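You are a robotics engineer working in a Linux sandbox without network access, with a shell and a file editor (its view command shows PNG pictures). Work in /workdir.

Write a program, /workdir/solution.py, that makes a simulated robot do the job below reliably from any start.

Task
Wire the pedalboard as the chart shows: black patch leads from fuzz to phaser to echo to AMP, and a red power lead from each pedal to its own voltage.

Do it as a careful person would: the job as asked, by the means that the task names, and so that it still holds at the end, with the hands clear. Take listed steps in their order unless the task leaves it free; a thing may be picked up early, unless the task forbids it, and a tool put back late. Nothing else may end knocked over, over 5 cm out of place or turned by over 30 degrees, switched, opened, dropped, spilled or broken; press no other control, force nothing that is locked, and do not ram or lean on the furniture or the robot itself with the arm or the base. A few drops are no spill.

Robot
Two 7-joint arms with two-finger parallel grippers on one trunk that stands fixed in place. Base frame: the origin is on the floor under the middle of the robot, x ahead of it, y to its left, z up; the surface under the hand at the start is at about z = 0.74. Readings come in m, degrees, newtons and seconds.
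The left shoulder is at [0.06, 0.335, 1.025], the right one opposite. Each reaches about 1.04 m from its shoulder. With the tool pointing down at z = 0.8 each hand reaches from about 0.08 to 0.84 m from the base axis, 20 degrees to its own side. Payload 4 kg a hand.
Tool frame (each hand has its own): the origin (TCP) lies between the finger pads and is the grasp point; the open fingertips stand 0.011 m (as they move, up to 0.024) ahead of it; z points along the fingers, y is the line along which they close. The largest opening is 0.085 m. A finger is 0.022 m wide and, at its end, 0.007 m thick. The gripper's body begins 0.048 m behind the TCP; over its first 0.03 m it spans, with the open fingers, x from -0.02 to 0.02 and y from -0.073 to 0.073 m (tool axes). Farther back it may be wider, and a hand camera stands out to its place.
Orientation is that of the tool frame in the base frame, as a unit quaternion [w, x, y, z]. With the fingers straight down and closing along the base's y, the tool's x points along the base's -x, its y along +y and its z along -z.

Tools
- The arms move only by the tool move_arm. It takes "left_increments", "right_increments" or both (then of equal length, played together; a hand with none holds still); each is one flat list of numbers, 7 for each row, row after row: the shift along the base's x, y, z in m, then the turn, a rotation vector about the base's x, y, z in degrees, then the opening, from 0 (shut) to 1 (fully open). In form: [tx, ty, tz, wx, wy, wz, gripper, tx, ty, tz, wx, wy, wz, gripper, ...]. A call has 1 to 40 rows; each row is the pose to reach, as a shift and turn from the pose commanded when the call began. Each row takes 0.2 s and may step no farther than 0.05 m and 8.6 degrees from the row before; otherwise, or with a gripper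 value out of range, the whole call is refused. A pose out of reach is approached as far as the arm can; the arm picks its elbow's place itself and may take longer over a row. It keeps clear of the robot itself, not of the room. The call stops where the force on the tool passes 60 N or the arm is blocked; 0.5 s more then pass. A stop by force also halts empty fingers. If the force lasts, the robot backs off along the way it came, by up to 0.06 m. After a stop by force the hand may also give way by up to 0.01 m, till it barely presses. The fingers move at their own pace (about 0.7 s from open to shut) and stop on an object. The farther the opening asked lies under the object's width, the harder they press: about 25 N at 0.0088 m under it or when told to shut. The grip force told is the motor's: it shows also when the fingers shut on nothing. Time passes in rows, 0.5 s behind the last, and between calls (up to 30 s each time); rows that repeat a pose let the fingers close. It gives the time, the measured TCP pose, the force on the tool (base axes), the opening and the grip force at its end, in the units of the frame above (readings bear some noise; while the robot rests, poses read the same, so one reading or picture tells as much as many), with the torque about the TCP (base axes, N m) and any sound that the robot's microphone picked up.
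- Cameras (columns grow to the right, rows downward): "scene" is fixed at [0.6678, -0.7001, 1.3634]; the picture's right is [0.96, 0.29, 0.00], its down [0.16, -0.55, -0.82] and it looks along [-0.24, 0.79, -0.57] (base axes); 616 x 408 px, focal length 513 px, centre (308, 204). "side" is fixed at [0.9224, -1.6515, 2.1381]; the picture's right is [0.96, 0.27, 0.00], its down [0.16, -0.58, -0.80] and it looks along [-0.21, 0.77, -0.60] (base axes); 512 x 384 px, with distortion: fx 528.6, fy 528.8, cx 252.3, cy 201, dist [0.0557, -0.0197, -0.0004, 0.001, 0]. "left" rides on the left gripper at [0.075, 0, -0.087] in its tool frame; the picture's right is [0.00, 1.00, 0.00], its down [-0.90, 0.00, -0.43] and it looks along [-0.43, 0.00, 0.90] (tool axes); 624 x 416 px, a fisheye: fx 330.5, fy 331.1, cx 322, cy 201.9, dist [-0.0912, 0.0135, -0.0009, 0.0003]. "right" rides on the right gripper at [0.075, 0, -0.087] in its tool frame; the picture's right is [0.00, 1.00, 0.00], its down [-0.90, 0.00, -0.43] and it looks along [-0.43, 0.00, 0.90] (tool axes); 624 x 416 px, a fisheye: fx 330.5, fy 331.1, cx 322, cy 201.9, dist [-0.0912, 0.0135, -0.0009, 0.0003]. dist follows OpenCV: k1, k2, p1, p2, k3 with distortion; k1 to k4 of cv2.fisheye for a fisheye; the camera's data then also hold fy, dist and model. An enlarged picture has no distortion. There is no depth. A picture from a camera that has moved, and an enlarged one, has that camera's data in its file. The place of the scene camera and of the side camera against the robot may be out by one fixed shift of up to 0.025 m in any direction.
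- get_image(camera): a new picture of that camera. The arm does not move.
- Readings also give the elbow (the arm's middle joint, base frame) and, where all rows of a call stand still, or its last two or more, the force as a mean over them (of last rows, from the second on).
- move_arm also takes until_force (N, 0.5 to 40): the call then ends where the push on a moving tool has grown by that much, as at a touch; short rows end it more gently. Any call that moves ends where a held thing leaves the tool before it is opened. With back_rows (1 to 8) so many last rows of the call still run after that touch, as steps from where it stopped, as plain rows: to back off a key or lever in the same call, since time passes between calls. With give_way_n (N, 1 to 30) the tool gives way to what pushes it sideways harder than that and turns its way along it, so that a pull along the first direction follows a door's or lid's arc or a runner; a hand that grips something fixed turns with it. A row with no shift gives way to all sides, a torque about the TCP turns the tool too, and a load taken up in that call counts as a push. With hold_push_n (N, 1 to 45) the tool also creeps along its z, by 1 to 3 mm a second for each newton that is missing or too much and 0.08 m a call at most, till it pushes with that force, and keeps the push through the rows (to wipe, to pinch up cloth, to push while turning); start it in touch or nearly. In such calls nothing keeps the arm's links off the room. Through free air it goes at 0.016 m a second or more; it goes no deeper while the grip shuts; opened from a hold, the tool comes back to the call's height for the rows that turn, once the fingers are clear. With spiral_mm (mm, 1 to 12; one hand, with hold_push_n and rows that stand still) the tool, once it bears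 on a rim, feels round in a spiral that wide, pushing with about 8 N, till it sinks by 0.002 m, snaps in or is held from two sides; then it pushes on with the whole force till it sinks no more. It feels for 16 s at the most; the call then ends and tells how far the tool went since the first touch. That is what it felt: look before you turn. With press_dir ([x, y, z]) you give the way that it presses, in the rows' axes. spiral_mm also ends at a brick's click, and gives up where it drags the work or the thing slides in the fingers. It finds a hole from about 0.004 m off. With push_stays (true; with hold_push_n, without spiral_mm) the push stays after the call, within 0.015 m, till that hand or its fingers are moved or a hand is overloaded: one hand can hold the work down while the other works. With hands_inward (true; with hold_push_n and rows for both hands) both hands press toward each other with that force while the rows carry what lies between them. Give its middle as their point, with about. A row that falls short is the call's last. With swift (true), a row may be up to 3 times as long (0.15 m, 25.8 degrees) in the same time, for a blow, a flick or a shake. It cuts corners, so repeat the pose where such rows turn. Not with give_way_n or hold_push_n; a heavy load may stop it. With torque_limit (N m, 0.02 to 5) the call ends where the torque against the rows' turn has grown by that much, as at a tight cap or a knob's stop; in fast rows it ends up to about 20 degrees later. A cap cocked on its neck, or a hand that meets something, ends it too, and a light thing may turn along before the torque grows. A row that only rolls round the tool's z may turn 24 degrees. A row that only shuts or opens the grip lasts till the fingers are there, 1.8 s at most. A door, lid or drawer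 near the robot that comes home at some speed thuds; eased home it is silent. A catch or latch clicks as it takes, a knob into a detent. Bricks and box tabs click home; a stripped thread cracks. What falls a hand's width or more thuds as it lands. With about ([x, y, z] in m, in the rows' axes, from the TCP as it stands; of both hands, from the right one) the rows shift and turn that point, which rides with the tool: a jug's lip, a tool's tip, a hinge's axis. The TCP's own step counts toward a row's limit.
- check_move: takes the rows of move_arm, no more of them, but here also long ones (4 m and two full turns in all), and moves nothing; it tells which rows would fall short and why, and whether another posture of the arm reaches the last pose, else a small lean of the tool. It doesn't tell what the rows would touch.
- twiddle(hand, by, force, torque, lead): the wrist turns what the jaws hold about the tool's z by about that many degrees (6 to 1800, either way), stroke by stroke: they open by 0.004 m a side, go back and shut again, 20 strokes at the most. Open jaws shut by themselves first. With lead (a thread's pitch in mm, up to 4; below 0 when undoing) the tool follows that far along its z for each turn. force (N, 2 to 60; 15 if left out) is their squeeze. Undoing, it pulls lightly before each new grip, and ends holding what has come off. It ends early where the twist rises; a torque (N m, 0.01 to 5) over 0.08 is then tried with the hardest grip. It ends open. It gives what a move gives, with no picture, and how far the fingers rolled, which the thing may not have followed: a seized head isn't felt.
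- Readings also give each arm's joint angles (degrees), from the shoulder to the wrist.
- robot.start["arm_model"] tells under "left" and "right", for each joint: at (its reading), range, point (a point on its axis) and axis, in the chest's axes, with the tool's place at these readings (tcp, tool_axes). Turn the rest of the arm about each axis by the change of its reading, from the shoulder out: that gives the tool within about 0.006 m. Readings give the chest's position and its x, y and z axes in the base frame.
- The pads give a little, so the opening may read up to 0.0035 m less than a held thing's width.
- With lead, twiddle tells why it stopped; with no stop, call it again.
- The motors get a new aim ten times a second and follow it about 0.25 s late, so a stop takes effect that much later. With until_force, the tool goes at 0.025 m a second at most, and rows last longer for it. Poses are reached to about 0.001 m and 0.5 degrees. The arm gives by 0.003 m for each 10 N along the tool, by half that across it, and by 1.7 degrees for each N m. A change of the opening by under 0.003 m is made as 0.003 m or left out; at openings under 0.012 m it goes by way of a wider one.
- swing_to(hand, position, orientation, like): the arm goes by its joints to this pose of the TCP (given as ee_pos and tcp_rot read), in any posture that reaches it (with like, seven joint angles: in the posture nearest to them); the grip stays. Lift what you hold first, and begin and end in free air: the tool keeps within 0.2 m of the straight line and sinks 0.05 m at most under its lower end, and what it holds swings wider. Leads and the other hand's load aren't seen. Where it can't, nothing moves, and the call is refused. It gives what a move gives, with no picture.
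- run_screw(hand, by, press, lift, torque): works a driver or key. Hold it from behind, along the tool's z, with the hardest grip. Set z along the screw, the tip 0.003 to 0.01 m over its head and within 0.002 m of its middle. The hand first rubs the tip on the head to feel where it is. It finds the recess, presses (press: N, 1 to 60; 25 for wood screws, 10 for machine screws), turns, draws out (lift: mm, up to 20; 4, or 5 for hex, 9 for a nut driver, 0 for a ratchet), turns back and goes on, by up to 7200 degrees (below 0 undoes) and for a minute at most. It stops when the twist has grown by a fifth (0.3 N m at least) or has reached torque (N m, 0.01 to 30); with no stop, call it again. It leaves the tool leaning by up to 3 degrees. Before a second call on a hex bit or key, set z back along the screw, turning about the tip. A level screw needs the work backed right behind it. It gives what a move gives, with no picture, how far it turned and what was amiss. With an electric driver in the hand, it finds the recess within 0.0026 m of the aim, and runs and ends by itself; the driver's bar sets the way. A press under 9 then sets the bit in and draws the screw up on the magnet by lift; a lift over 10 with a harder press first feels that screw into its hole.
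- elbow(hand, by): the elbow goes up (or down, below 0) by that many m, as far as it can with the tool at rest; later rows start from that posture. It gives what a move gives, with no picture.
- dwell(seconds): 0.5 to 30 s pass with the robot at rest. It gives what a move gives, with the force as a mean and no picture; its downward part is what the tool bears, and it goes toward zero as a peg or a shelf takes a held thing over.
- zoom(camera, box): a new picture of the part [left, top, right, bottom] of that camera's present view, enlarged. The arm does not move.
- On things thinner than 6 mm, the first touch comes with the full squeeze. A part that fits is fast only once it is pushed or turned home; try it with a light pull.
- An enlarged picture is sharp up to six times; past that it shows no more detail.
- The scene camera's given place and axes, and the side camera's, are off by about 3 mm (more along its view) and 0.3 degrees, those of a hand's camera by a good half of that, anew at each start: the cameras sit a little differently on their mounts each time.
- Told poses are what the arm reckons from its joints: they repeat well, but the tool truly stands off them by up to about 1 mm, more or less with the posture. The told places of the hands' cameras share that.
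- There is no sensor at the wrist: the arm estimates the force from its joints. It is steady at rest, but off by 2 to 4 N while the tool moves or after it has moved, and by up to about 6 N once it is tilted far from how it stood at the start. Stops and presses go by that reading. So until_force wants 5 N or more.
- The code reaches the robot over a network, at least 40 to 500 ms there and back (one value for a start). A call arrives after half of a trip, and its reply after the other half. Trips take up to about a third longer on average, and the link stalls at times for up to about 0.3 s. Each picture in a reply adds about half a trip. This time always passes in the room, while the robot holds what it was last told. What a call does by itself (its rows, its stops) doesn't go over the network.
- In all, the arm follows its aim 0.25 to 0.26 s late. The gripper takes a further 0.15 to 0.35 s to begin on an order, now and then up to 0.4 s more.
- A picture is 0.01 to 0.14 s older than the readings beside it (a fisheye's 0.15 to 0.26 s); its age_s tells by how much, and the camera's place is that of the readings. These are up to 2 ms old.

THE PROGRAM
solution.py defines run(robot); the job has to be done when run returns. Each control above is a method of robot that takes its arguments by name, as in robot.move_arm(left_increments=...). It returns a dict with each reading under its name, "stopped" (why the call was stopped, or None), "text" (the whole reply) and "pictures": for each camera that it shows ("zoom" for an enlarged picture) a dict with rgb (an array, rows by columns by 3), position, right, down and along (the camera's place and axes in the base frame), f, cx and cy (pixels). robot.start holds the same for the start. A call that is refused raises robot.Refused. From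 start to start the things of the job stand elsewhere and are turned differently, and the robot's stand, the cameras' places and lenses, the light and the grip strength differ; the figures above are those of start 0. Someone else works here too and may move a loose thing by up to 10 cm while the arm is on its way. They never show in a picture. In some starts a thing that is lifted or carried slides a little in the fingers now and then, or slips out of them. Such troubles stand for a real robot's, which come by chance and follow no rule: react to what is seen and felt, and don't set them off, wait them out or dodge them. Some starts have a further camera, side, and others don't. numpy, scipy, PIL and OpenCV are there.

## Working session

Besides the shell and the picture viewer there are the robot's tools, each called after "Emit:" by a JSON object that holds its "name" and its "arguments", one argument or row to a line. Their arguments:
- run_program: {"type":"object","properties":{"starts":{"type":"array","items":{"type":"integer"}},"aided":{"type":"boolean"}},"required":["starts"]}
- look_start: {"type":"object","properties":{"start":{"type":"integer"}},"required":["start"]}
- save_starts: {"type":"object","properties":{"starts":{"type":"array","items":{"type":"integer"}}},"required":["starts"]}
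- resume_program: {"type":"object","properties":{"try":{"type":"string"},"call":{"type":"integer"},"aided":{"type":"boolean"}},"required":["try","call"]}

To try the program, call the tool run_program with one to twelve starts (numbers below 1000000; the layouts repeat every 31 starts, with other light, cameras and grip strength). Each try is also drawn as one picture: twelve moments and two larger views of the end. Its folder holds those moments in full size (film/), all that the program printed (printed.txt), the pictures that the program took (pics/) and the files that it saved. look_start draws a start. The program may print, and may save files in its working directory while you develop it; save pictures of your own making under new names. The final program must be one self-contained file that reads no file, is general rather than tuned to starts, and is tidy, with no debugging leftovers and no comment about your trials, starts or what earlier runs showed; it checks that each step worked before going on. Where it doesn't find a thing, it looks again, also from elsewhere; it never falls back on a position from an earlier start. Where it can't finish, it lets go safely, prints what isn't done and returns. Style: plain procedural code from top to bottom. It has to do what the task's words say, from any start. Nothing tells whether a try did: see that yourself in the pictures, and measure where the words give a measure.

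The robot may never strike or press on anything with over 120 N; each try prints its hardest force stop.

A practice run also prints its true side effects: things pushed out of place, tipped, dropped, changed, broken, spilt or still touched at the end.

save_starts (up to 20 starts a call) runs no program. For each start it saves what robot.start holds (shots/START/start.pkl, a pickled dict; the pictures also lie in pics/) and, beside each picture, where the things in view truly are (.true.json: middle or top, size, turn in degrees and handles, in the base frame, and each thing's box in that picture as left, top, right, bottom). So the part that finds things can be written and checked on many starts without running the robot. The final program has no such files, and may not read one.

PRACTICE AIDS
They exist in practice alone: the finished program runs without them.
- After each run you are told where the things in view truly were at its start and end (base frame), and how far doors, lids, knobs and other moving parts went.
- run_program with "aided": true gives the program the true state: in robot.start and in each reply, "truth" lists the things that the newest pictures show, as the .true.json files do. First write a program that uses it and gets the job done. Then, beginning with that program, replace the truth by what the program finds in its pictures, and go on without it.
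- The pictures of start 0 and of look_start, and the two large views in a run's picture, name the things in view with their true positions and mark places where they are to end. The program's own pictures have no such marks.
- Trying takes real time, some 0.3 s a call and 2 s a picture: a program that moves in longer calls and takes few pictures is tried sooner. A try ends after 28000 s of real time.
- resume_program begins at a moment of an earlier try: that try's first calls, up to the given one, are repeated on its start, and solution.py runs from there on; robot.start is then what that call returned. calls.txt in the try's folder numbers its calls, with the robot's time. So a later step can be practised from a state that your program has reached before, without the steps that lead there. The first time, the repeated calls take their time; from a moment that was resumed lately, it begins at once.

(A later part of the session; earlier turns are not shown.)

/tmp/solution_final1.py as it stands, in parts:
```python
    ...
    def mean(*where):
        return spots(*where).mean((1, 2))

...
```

Emit:
{"name": "run_program", "arguments": {
  "starts": [8030,8032,8033,8035,8036,8038,8040,8042,8043,8045,8046,8047]
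}}

```text
start 8030: the program ran to its end; ended at 1033 s after 412 calls; force stops 0; side effects: none; picture: runs/041_start8030/film.png
truly, at the start (base frame, m): patch lead middle [0.303, 0.052, 0.743]; patch plug middle [0.354, -0.044, 0.746], turned -143.0 degrees; patch plug middle [0.382, -0.023, 0.746], turned -143.0 degrees; patch lead middle [0.377, 0.07, 0.743]; patch plug middle [0.444, -0.016, 0.746], turned -133.0 degrees; patch plug middle [0.467, 0.01, 0.746], turned -133.0 degrees; patch lead middle [0.439, 0.109, 0.743]; patch plug middle [0.504, 0.022, 0.746], turned -134.0 degrees; patch plug middle [0.528, 0.048, 0.746], turned -134.0 degrees; power lead middle [0.552, -0.257, 0.744]; power plug middle [0.485, -0.184, 0.745], turned -149.0 degrees; power plug middle [0.516, -0.166, 0.745], turned -148.0 degrees; power lead middle [0.528, -0.182, 0.743]; power plug middle [0.455, -0.115, 0.745], turned 36.0 degrees; power plug middle [0.483, -0.094, 0.745], turned 36.0 degrees; power lead middle [0.687, -0.107, 0.743]
truly, at the end (base frame, m): patch lead middle [0.656, -0.137, 0.779]; patch plug middle [0.672, -0.026, 0.786], turned -39.0 degrees; patch plug middle [0.765, -0.105, 0.786], turned -41.0 degrees; patch lead middle [0.58, -0.058, 0.773]; patch plug middle [0.552, 0.076, 0.786], turned -33.0 degrees; patch plug middle [0.714, -0.06, 0.786], turned -41.0 degrees; patch lead middle [0.445, 0.049, 0.778]; patch plug middle [0.46, 0.153, 0.786], turned -29.0 degrees; patch plug middle [0.5, 0.12, 0.786], turned -41.0 degrees; power lead middle [0.627, -0.112, 0.77]; power plug middle [0.613, 0.011, 0.786], turned 143.0 degrees; power plug middle [0.734, -0.09, 0.786], turned 149.0 degrees; power lead middle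 [0.524, -0.031, 0.777]; power plug middle [0.519, 0.09, 0.786], turned 140.0 degrees; power plug middle [0.639, -0.012, 0.786], turned 148.0 degrees; power lead middle [0.465, 0.037, 0.777]
All six leads are connected.

start 8032: the program ran to its end; ended at 1146 s after 473 calls; force stops 0; side effects: none; picture: runs/041_start8032/film.png
truly, at the start (base frame, m): patch lead middle [0.261, -0.162, 0.743]; patch plug middle [0.222, -0.264, 0.746], turned 168.0 degrees; patch plug middle [0.257, -0.271, 0.746], turned 168.0 degrees; patch lead middle [0.321, -0.18, 0.743]; patch plug middle [0.302, -0.287, 0.746], turned 179.0 degrees; patch plug middle [0.337, -0.288, 0.746], turned 179.0 degrees; patch lead middle [0.443, -0.203, 0.743]; patch plug middle [0.411, -0.307, 0.746], turned 172.0 degrees; patch plug middle [0.446, -0.312, 0.746], turned 172.0 degrees; power lead middle [0.216, -0.51, 0.743]; power plug middle [0.211, -0.411, 0.745], turned -7.0 degrees; power plug middle [0.246, -0.415, 0.745], turned -7.0 degrees; power lead middle [0.32, -0.526, 0.743]; power plug middle [0.285, -0.434, 0.745], turned 10.0 degrees; power plug middle [0.319, -0.427, 0.745], turned 10.0 degrees; power lead middle [0.462, -0.487, 0.743]
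truly, at the end (base frame, m): patch lead middle [0.382, -0.488, 0.775]; patch plug middle [0.483, -0.554, 0.786], turned 87.0 degrees; patch plug middle [0.487, -0.431, 0.786], turned 68.0 degrees; patch lead middle [0.401, -0.377, 0.771]; patch plug middle [0.485, -0.486, 0.786], turned 86.0 degrees; patch plug middle [0.491, -0.274, 0.786], turned 49.0 degrees; patch lead middle [0.396, -0.18, 0.767]; patch plug middle [0.497, -0.154, 0.786], turned -88.0 degrees; patch plug middle [0.495, -0.206, 0.786], turned -92.0 degrees; power lead middle [0.389, -0.437, 0.777]; power plug middle [0.479, -0.362, 0.786], turned 89.0 degrees; power plug middle [0.473, -0.519, 0.786], turned -77.0 degrees; power lead middle [0.394, -0.32, 0.777]; power plug middle [0.478, -0.396, 0.786], turned 87.0 degrees; power plug middle [0.483, -0.24, 0.786], turned -138.0 degrees; power lead middle [0.406, -0.218, 0.776]
All six leads are connected.

start 8033: the program ran to its end; ended at 1196 s after 519 calls; force stops 0; side effects: none; picture: runs/041_start8033/film.png
truly, at the start (base frame, m): patch lead middle [0.263, -0.125, 0.743]; patch plug middle [0.227, -0.228, 0.746], turned 169.0 degrees; patch plug middle [0.262, -0.234, 0.746], turned 170.0 degrees; patch lead middle [0.313, -0.162, 0.743]; patch plug middle [0.301, -0.27, 0.746], turned -177.0 degrees; patch plug middle [0.336, -0.267, 0.746], turned -177.0 degrees; patch lead middle [0.426, -0.188, 0.743]; patch plug middle [0.417, -0.297, 0.746], turned -175.0 degrees; patch plug middle [0.452, -0.294, 0.746], turned -175.0 degrees; power lead middle [0.222, -0.581, 0.743]; power plug middle [0.236, -0.484, 0.745], turned -19.0 degrees; power plug middle [0.27, -0.495, 0.745], turned -19.0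 degrees; power lead middle [0.333, -0.457, 0.745]; power plug middle [0.272, -0.377, 0.745], turned 27.0 degrees; power plug middle [0.304, -0.364, 0.745], turned 25.0 degrees; power lead middle [0.393, -0.51, 0.744]
truly, at the end (base frame, m): patch lead middle [0.371, -0.488, 0.769]; patch plug middle [0.472, -0.552, 0.786], turned 88.0 degrees; patch plug middle [0.473, -0.429, 0.786], turned -76.0 degrees; patch lead middle [0.393, -0.375, 0.774]; patch plug middle [0.477, -0.273, 0.786], turned 89.0 degrees; patch plug middle [0.473, -0.484, 0.786], turned -38.0 degrees; patch lead middle [0.378, -0.18, 0.77]; patch plug middle [0.48, -0.152, 0.786], turned -86.0 degrees; patch plug middle [0.479, -0.204, 0.786], turned -91.0 degrees; power lead middle [0.378, -0.316, 0.771]; power plug middle [0.467, -0.238, 0.786], turned 93.0 degrees; power plug middle [0.465, -0.395, 0.786], turned 84.0 degrees; power lead middle [0.378, -0.432, 0.787]; power plug middle [0.463, -0.518, 0.786], turned -91.0 degrees; power plug middle [0.465, -0.361, 0.786], turned -90.0 degrees; power lead middle [0.391, -0.225, 0.779]
All six leads are connected.

start 8035: the program ran to its end; ended at 1124 s after 417 calls; force stops 0; side effects: none; picture: runs/041_start8035/film.png
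truly, at the start (base frame, m): patch lead middle [0.301, 0.018, 0.743]; patch plug middle [0.335, -0.085, 0.746], turned -153.0 degrees; patch plug middle [0.366, -0.069, 0.746], turned -153.0 degrees; patch lead middle [0.399, -0.025, 0.743]; patch plug middle [0.437, -0.126, 0.746], turned -152.0 degrees; patch plug middle [0.468, -0.109, 0.746], turned 29.0 degrees; patch lead middle [0.407, 0.051, 0.743]; patch plug middle [0.481, -0.029, 0.746], turned -129.0 degrees; patch plug middle [0.502, -0.001, 0.746], turned -127.0 degrees; power lead middle [0.602, -0.331, 0.743]; power plug middle [0.513, -0.288, 0.745], turned 54.0 degrees; power plug middle [0.534, -0.259, 0.745], turned 54.0 degrees; power lead middle [0.582, -0.245, 0.743]; power plug middle [0.499, -0.193, 0.745], turned 48.0 degrees; power plug middle [0.522, -0.167, 0.745], turned 48.0 degrees; power lead middle [0.613, -0.195, 0.743]
truly, at the end (base frame, m): patch lead middle [0.637, -0.193, 0.769]; patch plug middle [0.754, -0.173, 0.786], turned -33.0 degrees; patch plug middle [0.674, -0.08, 0.786], turned -49.0 degrees; patch lead middle [0.575, -0.099, 0.771]; patch plug middle [0.709, -0.122, 0.786], turned -41.0 degrees; patch plug middle [0.572, 0.039, 0.786], turned -46.0 degrees; patch lead middle [0.435, 0.044, 0.767]; patch plug middle [0.493, 0.13, 0.786], turned -44.0 degrees; patch plug middle [0.527, 0.09, 0.786], turned -49.0 degrees; power lead middle [0.607, -0.153, 0.772]; power plug middle [0.621, -0.036, 0.786], turned 129.0 degrees; power plug middle [0.724, -0.154, 0.786], turned -52.0 degrees; power lead middle [0.529, -0.061, 0.78]; power plug middle [0.644, -0.061, 0.786], turned -49.0 degrees; power plug middle [0.542, 0.058, 0.786], turned 158.0 degrees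; power lead middle [0.474, 0.02, 0.781]
All six leads are connected.

start 8036: the program ran to its end; ended at 1118 s after 456 calls; force stops 0; side effects: none; picture: runs/041_start8036/film.png
truly, at the start (base frame, m): patch lead middle [0.326, 0.09, 0.743]; patch plug middle [0.38, -0.004, 0.746], turned -141.0 degrees; patch plug middle [0.407, 0.018, 0.746], turned -141.0 degrees; patch lead middle [0.351, 0.177, 0.743]; patch plug middle [0.409, 0.085, 0.746], turned -138.0 degrees; patch plug middle [0.435, 0.108, 0.746], turned 42.0 degrees; patch lead middle [0.508, 0.179, 0.743]; patch plug middle [0.547, 0.077, 0.746], turned -150.0 degrees; patch plug middle [0.577, 0.094, 0.746], turned -150.0 degrees; power lead middle [0.535, -0.063, 0.743]; power plug middle [0.483, 0.018, 0.745], turned 28.0 degrees; power plug middle [0.514, 0.035, 0.745], turned -151.0 degrees; power lead middle [0.657, -0.138, 0.743]; power plug middle [0.575, -0.083, 0.745], turned 46.0 degrees; power plug middle [0.599, -0.058, 0.745], turned 46.0 degrees; power lead middle [0.738, -0.109, 0.742]
truly, at the end (base frame, m): patch lead middle [0.606, 0.01, 0.777]; patch plug middle [0.588, 0.142, 0.786], turned 138.0 degrees; patch plug middle [0.743, -0.002, 0.786], turned 124.0 degrees; patch lead middle [0.684, -0.085, 0.78]; patch plug middle [0.703, 0.036, 0.786], turned 132.0 degrees; patch plug middle [0.793, -0.048, 0.786], turned -54.0 degrees; patch lead middle [0.452, 0.129, 0.772]; patch plug middle [0.501, 0.225, 0.786], turned -39.0 degrees; patch plug middle [0.539, 0.19, 0.786], turned -44.0 degrees; power lead middle [0.55, 0.044, 0.773]; power plug middle [0.557, 0.159, 0.786], turned 145.0 degrees; power plug middle [0.671, 0.051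, 0.786], turned -46.0 degrees; power lead middle [0.494, 0.11, 0.778]; power plug middle [0.468, 0.24, 0.786], turned 136.0 degrees; power plug middle [0.621, 0.097, 0.786], turned -64.0 degrees; power lead middle [0.637, -0.038, 0.784]
All six leads are connected.

start 8038: the program ran to its end; ended at 1181 s after 474 calls; force stops 0; side effects: none; picture: runs/041_start8038/film.png
truly, at the start (base frame, m): patch lead middle [0.376, -0.009, 0.743]; patch plug middle [0.427, -0.111, 0.746], turned -145.0 degrees; patch plug middle [0.449, -0.083, 0.746], turned -146.0 degrees; patch lead middle [0.435, 0.056, 0.747]; patch plug middle [0.488, -0.039, 0.746], turned 26.0 degrees; patch plug middle [0.513, -0.011, 0.748], turned 75.0 degrees; patch lead middle [0.425, 0.095, 0.743]; patch plug middle [0.501, 0.018, 0.746], turned -126.0 degrees; patch plug middle [0.522, 0.046, 0.746], turned -126.0 degrees; power lead middle [0.663, -0.309, 0.743]; power plug middle [0.588, -0.247, 0.745], turned 45.0 degrees; power plug middle [0.613, -0.222, 0.745], turned -135.0 degrees; power lead middle [0.63, -0.198, 0.743]; power plug middle [0.555, -0.134, 0.745], turned 39.0 degrees; power plug middle [0.582, -0.112, 0.745], turned 39.0 degrees; power lead middle [0.696, -0.154, 0.743]
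truly, at the end (base frame, m): patch lead middle [0.472, 0.017, 0.772]; patch plug middle [0.531, 0.085, 0.786], turned 123.0 degrees; patch plug middle [0.493, 0.12, 0.786], turned -40.0 degrees; patch lead middle [0.669, -0.187, 0.767]; patch plug middle [0.783, -0.156, 0.786], turned -35.0 degrees; patch plug middle [0.694, -0.071, 0.786], turned -41.0 degrees; patch lead middle [0.596, -0.098, 0.77]; patch plug middle [0.733, -0.109, 0.786], turned 135.0 degrees; patch plug middle [0.581, 0.037, 0.786], turned 135.0 degrees; power lead middle [0.544, -0.064, 0.778]; power plug middle [0.548, 0.053, 0.786], turned 142.0 degrees; power plug middle [0.663, -0.055, 0.786], turned -44.0 degrees; power lead middle [0.635, -0.151, 0.771]; power plug middle [0.637, -0.032, 0.785], turned 143.0 degrees; power plug middle [0.751, -0.14, 0.785], turned 167.0 degrees; power lead middle [0.484, 0.003, 0.781]
All six leads are connected.

start 8040: the program ran to its end; ended at 988 s after 406 calls; force stops 0; side effects: none; picture: runs/041_start8040/film.png
truly, at the start (base frame, m): patch lead middle [0.326, 0.009, 0.743]; patch plug middle [0.392, -0.077, 0.746], turned -134.0 degrees; patch plug middle [0.416, -0.052, 0.746], turned -134.0 degrees; patch lead middle [0.355, 0.064, 0.743]; patch plug middle [0.431, -0.014, 0.746], turned -127.0 degrees; patch plug middle [0.452, 0.015, 0.746], turned -127.0 degrees; patch lead middle [0.42, 0.112, 0.743]; patch plug middle [0.494, 0.032, 0.746], turned -128.0 degrees; patch plug middle [0.515, 0.06, 0.746], turned -128.0 degrees; power lead middle [0.587, -0.223, 0.743]; power plug middle [0.501, -0.173, 0.745], turned 49.0 degrees; power plug middle [0.524, -0.146, 0.745], turned 49.0 degrees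; power lead middle [0.618, -0.174, 0.743]; power plug middle [0.539, -0.115, 0.745], turned 43.0 degrees; power plug middle [0.565, -0.091, 0.745], turned 43.0 degrees; power lead middle [0.652, -0.09, 0.743]
truly, at the end (base frame, m): patch lead middle [0.717, -0.091, 0.808]; patch plug middle [0.771, -0.103, 0.786], turned 139.0 degrees; patch plug middle [0.677, -0.024, 0.786], turned -179.0 degrees; patch lead middle [0.583, -0.057, 0.769]; patch plug middle [0.719, -0.059, 0.786], turned -34.0 degrees; patch plug middle [0.558, 0.078, 0.786], turned -38.0 degrees; patch lead middle [0.424, 0.056, 0.771]; patch plug middle [0.466, 0.155, 0.786], turned -36.0 degrees; patch plug middle [0.505, 0.121, 0.786], turned -41.0 degrees; power lead middle [0.622, -0.104, 0.766]; power plug middle [0.618, 0.011, 0.786], turned 156.0 degrees; power plug middle [0.739, -0.089, 0.786], turned -43.0 degrees; power lead middle [0.526, -0.022, 0.778]; power plug middle [0.644, -0.01, 0.786], turned -49.0 degrees; power plug middle [0.524, 0.091, 0.786], turned -39.0 degrees; power lead middle [0.461, 0.042, 0.779]
All six leads are connected.

start 8042: the program ran to its end; ended at 1264 s after 522 calls; force stops 0; side effects: none; picture: runs/041_start8042/film.png
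truly, at the start (base frame, m): patch lead middle [0.337, -0.049, 0.743]; patch plug middle [0.394, -0.141, 0.746], turned -139.0 degrees; patch plug middle [0.421, -0.118, 0.746], turned -139.0 degrees; patch lead middle [0.314, 0.07, 0.743]; patch plug middle [0.37, -0.024, 0.746], turned -140.0 degrees; patch plug middle [0.396, -0.001, 0.747], turned 117.0 degrees; patch lead middle [0.414, -0.004, 0.743]; patch plug middle [0.481, -0.089, 0.746], turned -133.0 degrees; patch plug middle [0.505, -0.064, 0.746], turned -133.0 degrees; power lead middle [0.614, -0.346, 0.743]; power plug middle [0.529, -0.295, 0.745], turned 49.0 degrees; power plug middle [0.552, -0.269, 0.745], turned 46.0 degrees; power lead middle [0.559, -0.252, 0.744]; power plug middle [0.481, -0.194, 0.745], turned 45.0 degrees; power plug middle [0.506, -0.169, 0.745], turned 45.0 degrees; power lead middle [0.633, -0.184, 0.743]
truly, at the end (base frame, m): patch lead middle [0.406, 0.02, 0.785]; patch plug middle [0.499, 0.079, 0.786], turned 135.0 degrees; patch plug middle [0.461, 0.115, 0.786], turned -36.0 degrees; patch lead middle [0.639, -0.199, 0.783]; patch plug middle [0.749, -0.163, 0.786], turned 136.0 degrees; patch plug middle [0.661, -0.077, 0.786], turned -28.0 degrees; patch lead middle [0.565, -0.101, 0.777]; patch plug middle [0.548, 0.032, 0.786], turned 136.0 degrees; patch plug middle [0.701, -0.115, 0.786], turned -13.0 degrees; power lead middle [0.512, -0.069, 0.77]; power plug middle [0.516, 0.048, 0.786], turned -50.0 degrees; power plug middle [0.629, -0.061, 0.786], turned -48.0 degrees; power lead middle [0.453, 0.003, 0.768]; power plug middle [0.43, 0.131, 0.786], turned 163.0 degrees; power plug middle [0.58, -0.013, 0.786], turned -43.0 degrees; power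 lead middle [0.602, -0.156, 0.787]
All six leads are connected.

start 8043: the program ran to its end; ended at 1130 s after 430 calls; force stops 0; side effects: none; picture: runs/041_start8043/film.png
truly, at the start (base frame, m): patch lead middle [0.337, 0.071, 0.743]; patch plug middle [0.401, -0.018, 0.746], turned -135.0 degrees; patch plug middle [0.425, 0.007, 0.746], turned -135.0 degrees; patch lead middle [0.362, 0.116, 0.743]; patch plug middle [0.44, 0.04, 0.746], turned -125.0 degrees; patch plug middle [0.46, 0.069, 0.746], turned -125.0 degrees; patch lead middle [0.444, 0.18, 0.743]; patch plug middle [0.513, 0.095, 0.746], turned -132.0 degrees; patch plug middle [0.536, 0.121, 0.746], turned -132.0 degrees; power lead middle [0.64, -0.206, 0.743]; power plug middle [0.565, -0.158, 0.745], turned 66.0 degrees; power plug middle [0.579, -0.126, 0.745], turned -114.0 degrees; power lead middle [0.595, -0.07, 0.743]; power plug middle [0.51, -0.019, 0.745], turned 49.0 degrees; power plug middle [0.533, 0.007, 0.745], turned 49.0 degrees; power lead middle [0.68, -0.071, 0.743]
truly, at the end (base frame, m): patch lead middle [0.672, -0.05, 0.765]; patch plug middle [0.783, -0.011, 0.786], turned 141.0 degrees; patch plug middle [0.687, 0.066, 0.786], turned 133.0 degrees; patch lead middle [0.59, 0.034, 0.771]; patch plug middle [0.73, 0.032, 0.786], turned -15.0 degrees; patch plug middle [0.564, 0.164, 0.786], turned -34.0 degrees; patch lead middle [0.429, 0.143, 0.768]; patch plug middle [0.471, 0.239, 0.786], turned -11.0 degrees; patch plug middle [0.51, 0.206, 0.786], turned -38.0 degrees; power lead middle [0.54, 0.062, 0.775]; power plug middle [0.654, 0.079, 0.786], turned -52.0 degrees; power plug middle [0.53, 0.176, 0.786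], turned -16.0 degrees; power lead middle [0.634, -0.017, 0.769]; power plug middle [0.627, 0.1, 0.786], turned -32.0 degrees; power plug middle [0.75, 0.003, 0.786], turned -41.0 degrees; power lead middle [0.476, 0.124, 0.786]
All six leads are connected.

start 8045: the program ran to its end; ended at 1205 s after 482 calls; force stops 0; side effects: none; picture: runs/041_start8045/film.png
truly, at the start (base frame, m): patch lead middle [0.281, -0.125, 0.743]; patch plug middle [0.279, -0.234, 0.746], turned -172.0 degrees; patch plug middle [0.314, -0.229, 0.746], turned -172.0 degrees; patch lead middle [0.34, -0.031, 0.743]; patch plug middle [0.351, -0.14, 0.746], turned -165.0 degrees; patch plug middle [0.384, -0.13, 0.746], turned -166.0 degrees; patch lead middle [0.467, -0.101, 0.743]; patch plug middle [0.448, -0.208, 0.746], turned 179.0 degrees; patch plug middle [0.483, -0.209, 0.746], turned 179.0 degrees; power lead middle [0.306, -0.466, 0.743]; power plug middle [0.284, -0.37, 0.745], turned 3.0 degrees; power plug middle [0.319, -0.368, 0.745], turned 3.0 degrees; power lead middle [0.381, -0.355, 0.743]; power plug middle [0.354, -0.262, 0.745], turned 11.0 degrees; power plug middle [0.388, -0.256, 0.745], turned -169.0 degrees; power lead middle [0.449, -0.433, 0.743]
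truly, at the end (base frame, m): patch lead middle [0.416, -0.441, 0.768]; patch plug middle [0.514, -0.508, 0.786], turned 86.0 degrees; patch plug middle [0.52, -0.385, 0.786], turned -86.0 degrees; patch lead middle [0.436, -0.331, 0.77]; patch plug middle [0.517, -0.44, 0.786], turned 72.0 degrees; patch plug middle [0.528, -0.229, 0.786], turned -87.0 degrees; patch lead middle [0.432, -0.132, 0.767]; patch plug middle [0.533, -0.109, 0.786], turned -90.0 degrees; patch plug middle [0.531, -0.16, 0.786], turned -92.0 degrees; power lead middle [0.425, -0.386, 0.782]; power plug middle [0.507, -0.474, 0.786], turned 85.0 degrees; power plug middle [0.514, -0.317, 0.786], turned -92.0 degrees; power lead middle [0.428, -0.264, 0.771]; power plug middle [0.519, -0.194, 0.786], turned -94.0 degrees; power plug middle [0.512, -0.351, 0.786], turned -95.0 degrees; power lead middle [0.443, -0.176, 0.777]
All six leads are connected.

start 8046: the program ran to its end; ended at 1109 s after 448 calls; force stops 0; side effects: none; picture: runs/041_start8046/film.png
truly, at the start (base frame, m): patch lead middle [0.337, -0.063, 0.743]; patch plug middle [0.406, -0.148, 0.746], turned -132.0 degrees; patch plug middle [0.429, -0.122, 0.746], turned -132.0 degrees; patch lead middle [0.404, -0.025, 0.743]; patch plug middle [0.468, -0.113, 0.746], turned -135.0 degrees; patch plug middle [0.493, -0.088, 0.746], turned -135.0 degrees; patch lead middle [0.409, 0.073, 0.743]; patch plug middle [0.469, -0.018, 0.746], turned -137.0 degrees; patch plug middle [0.494, 0.006, 0.746], turned -138.0 degrees; power lead middle [0.559, -0.333, 0.743]; power plug middle [0.492, -0.26, 0.745], turned 32.0 degrees; power plug middle [0.522, -0.242, 0.745], turned 32.0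 degrees; power lead middle [0.666, -0.265, 0.743]; power plug middle [0.578, -0.22, 0.745], turned 53.0 degrees; power plug middle [0.599, -0.192, 0.745], turned 53.0 degrees; power lead middle [0.662, -0.171, 0.743]
truly, at the end (base frame, m): patch lead middle [0.665, -0.242, 0.768]; patch plug middle [0.781, -0.217, 0.786], turned 133.0 degrees; patch plug middle [0.696, -0.128, 0.786], turned -39.0 degrees; patch lead middle [0.596, -0.149, 0.778]; patch plug middle [0.586, -0.016, 0.786], turned 135.0 degrees; patch plug middle [0.734, -0.168, 0.786], turned -35.0 degrees; patch lead middle [0.456, -0.028, 0.778]; patch plug middle [0.503, 0.071, 0.786], turned -31.0 degrees; patch plug middle [0.539, 0.034, 0.786], turned -48.0 degrees; power lead middle [0.632, -0.205, 0.782]; power plug middle [0.641, -0.086, 0.786], turned 136.0 degrees; power plug middle [0.75, -0.2, 0.786], turned 146.0 degrees; power lead middle [0.543, -0.11, 0.786]; power plug middle [0.664, -0.111, 0.786], turned 173.0 degrees; power plug middle [0.556, 0.002, 0.785], turned -43.0 degrees; power lead middle [0.49, -0.043, 0.785]
All six leads are connected.

start 8047: the program ran to its end; ended at 1061 s after 459 calls; force stops 0; side effects: none; picture: runs/041_start8047/film.png
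truly, at the start (base frame, m): patch lead middle [0.27, -0.031, 0.743]; patch plug middle [0.266, -0.14, 0.746], turned -173.0 degrees; patch plug middle [0.303, -0.135, 0.747], turned 94.0 degrees; patch lead middle [0.317, -0.146, 0.743]; patch plug middle [0.335, -0.253, 0.746], turned -161.0 degrees; patch plug middle [0.368, -0.242, 0.746], turned -161.0 degrees; patch lead middle [0.44, -0.078, 0.743]; patch plug middle [0.444, -0.187, 0.746], turned -169.0 degrees; patch plug middle [0.479, -0.18, 0.746], turned -169.0 degrees; power lead middle [0.266, -0.424, 0.743]; power plug middle [0.269, -0.325, 0.745], turned -12.0 degrees; power plug middle [0.303, -0.332, 0.745], turned -12.0 degrees; power lead middle [0.378, -0.488, 0.743]; power plug middle [0.342, -0.396, 0.745], turned 11.0 degrees; power plug middle [0.376, -0.389, 0.745], turned 11.0 degrees; power lead middle [0.434, -0.389, 0.743]
truly, at the end (base frame, m): patch lead middle [0.439, -0.346, 0.772]; patch plug middle [0.517, -0.233, 0.786], turned -83.0 degrees; patch plug middle [0.529, -0.445, 0.786], turned -88.0 degrees; patch lead middle [0.428, -0.456, 0.768]; patch plug middle [0.532, -0.513, 0.786], turned 86.0 degrees; patch plug middle [0.526, -0.39, 0.786], turned -75.0 degrees; patch lead middle [0.413, -0.148, 0.767]; patch plug middle [0.511, -0.113, 0.786], turned -81.0 degrees; patch plug middle [0.515, -0.165, 0.786], turned -87.0 degrees; power lead middle [0.428, -0.406, 0.773]; power plug middle [0.512, -0.322, 0.786], turned 94.0 degrees; power plug middle [0.52, -0.479, 0.786], turned 99.0 degrees; power lead middle [0.421, -0.282, 0.776]; power plug middle [0.505, -0.2, 0.786], turned -85.0 degrees; power plug middle [0.514, -0.356, 0.786], turned -88.0 degrees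; power lead middle [0.426, -0.186, 0.776]
All six leads are connected.
```

```bash
cd /workdir; cat > /tmp/chk.py <<'E'
import numpy as np
D={
8030:[(0.672,-0.026,0.765,-0.105),(0.552,0.076,0.714,-0.06),(0.46,0.153,0.5,0.12),(0.613,0.011,0.734,-0.09),(0.519,0.09,0.639,-0.012)],
8032:[(0.483,-0.554,0.487,-0.431),(0.485,-0.486,0.491,-0.274),(0.497,-0.154,0.495,-0.206),(0.479,-0.362,0.473,-0.519),(0.478,-0.396,0.483,-0.24)],
8033:[(0.472,-0.552,0.473,-0.429),(0.477,-0.273,0.473,-0.484),(0.48,-0.152,0.479,-0.204),(0.467,-0.238,0.465,-0.395),(0.463,-0.518,0.465,-0.361)],
8035:[(0.754,-0.173,0.674,-0.08),(0.709,-0.122,0.572,0.039),(0.493,0.13,0.527,0.09),(0.621,-0.036,0.724,-0.154),(0.644,-0.061,0.542,0.058)],
8036:[(0.588,0.142,0.743,-0.002),(0.703,0.036,0.793,-0.048),(0.501,0.225,0.539,0.19),(0.557,0.159,0.671,0.051),(0.468,0.24,0.621,0.097)],
8038:[(0.531,0.085,0.493,0.12),(0.783,-0.156,0.694,-0.071),(0.733,-0.109,0.581,0.037),(0.548,0.053,0.663,-0.055),(0.637,-0.032,0.751,-0.14)],
8040:[(0.771,-0.103,0.677,-0.024),(0.719,-0.059,0.558,0.078),(0.466,0.155,0.505,0.121),(0.618,0.011,0.739,-0.089),(0.644,-0.01,0.524,0.091)],
8042:[(0.499,0.079,0.461,0.115),(0.749,-0.163,0.661,-0.077),(0.548,0.032,0.701,-0.115),(0.516,0.048,0.629,-0.061),(0.43,0.131,0.58,-0.013)],
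8043:[(0.783,-0.011,0.687,0.066),(0.73,0.032,0.564,0.164),(0.471,0.239,0.51,0.206),(0.654,0.079,0.53,0.176),(0.627,0.1,0.75,0.003)],
8045:[(0.514,-0.508,0.52,-0.385),(0.517,-0.44,0.528,-0.229),(0.533,-0.109,0.531,-0.16),(0.507,-0.474,0.514,-0.317),(0.519,-0.194,0.512,-0.351)],
8046:[(0.781,-0.217,0.696,-0.128),(0.586,-0.016,0.734,-0.168),(0.503,0.071,0.539,0.034),(0.641,-0.086,0.75,-0.2),(0.664,-0.111,0.556,0.002)],
8047:[(0.517,-0.233,0.529,-0.445),(0.532,-0.513,0.526,-0.39),(0.511,-0.113,0.515,-0.165),(0.512,-0.322,0.52,-0.479),(0.505,-0.2,0.514,-0.356)],
}
for k,v in D.items():
    v=np.array(v); sp=np.hypot(v[:,0]-v[:,2],v[:,1]-v[:,3])*1000
    P=v[:3].reshape(-1,2); c=P.mean(0); _,_,vt=np.linalg.svd(P-c); n=vt[1]
    off=(P-c)@n*1000; offp=(v[3:].reshape(-1,2)-c)@n*1000
    print(k,np.round(sp), 'patch off-line',np.round(abs(off).max(),1),'power',np.round(abs(offp),1))
E
python /tmp/chk.py; python - <<'E'
import glob,cv2,numpy as np
tiles=[]
for d in sorted(glob.glob('runs/041_*')):
    fs=sorted(glob.glob(d+'/pics/*zoom*.png'))[-2:]
    ims=[cv2.imread(f) for f in fs]
    ims=[cv2.resize(i,(400,400),interpolation=cv2.INTER_AREA) for i in ims[::-1]]
    t=np.hstack([ims[0][150:360,170:],ims[1][150:360,:250]]).copy(); cv2.putText(t,d[-4:],(5,20),0,0.7,(0,255,255),2); tiles.append(t)
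cv2.imwrite('/tmp/m0.png',np.vstack([np.hstack(tiles[i:i+3]) for i in (0,3,6,9)]))
E
cat runs/041_start8033/pics/$(ls runs/041_start8033/pics | grep json | sed -n 10p); ls runs/041_start8033
```

```text
8030 [122. 212.  52. 158. 157.] patch off-line 0.9 power [10.1  9.1 10.4 10.9]
8032 [123. 212.  52. 157. 156.] patch off-line 1.3 power [10.3 10.9 10.1 10.5]
8033 [123. 211.  52. 157. 157.] patch off-line 1.0 power [11.   9.7  9.1 10.4]
8035 [123. 211.  52. 157. 157.] patch off-line 0.6 power [11.2 10.1 10.1  9.8]
8036 [212. 123.  52. 157. 209.] patch off-line 1.0 power [ 9.8 10.7 11.4 11.3]
8038 [ 52. 123. 211. 158. 157.] patch off-line 0.5 power [11.   9.7 11.  10.4]
8040 [123. 211.  52. 157. 157.] patch off-line 0.7 power [11.7  9.9 10.9 11.3]
8042 [ 52. 123. 212. 157. 208.] patch off-line 0.7 power [10.5 10.5 10.4 10. ]
8043 [123. 212.  51. 157. 157.] patch off-line 0.8 power [10.3 11.8 10.7  9.9]
8045 [123. 211.  51. 157. 157.] patch off-line 0.5 power [ 8.6  9.2 10.2  9.6]
8046 [123. 212.  52. 158. 156.] patch off-line 0.7 power [ 9.8 10.7 10.7  9.8]
8047 [212. 123.  52. 157. 156.] patch off-line 0.9 power [10.3 10.5 10.9 10.1]
{"position": [0.3331, -0.1501, 0.8824], "right": [0.0137, 0.9999, 0.0009], "down": [0.8335, -0.0119, 0.5524], "along": [0.5524, -0.0068, -0.8336], "f": 784.7, "cx": 316.8, "cy": 132.2, "age_s": 0.227}calls.txt
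film
film.png
pics
printed.txt
solution.py
```

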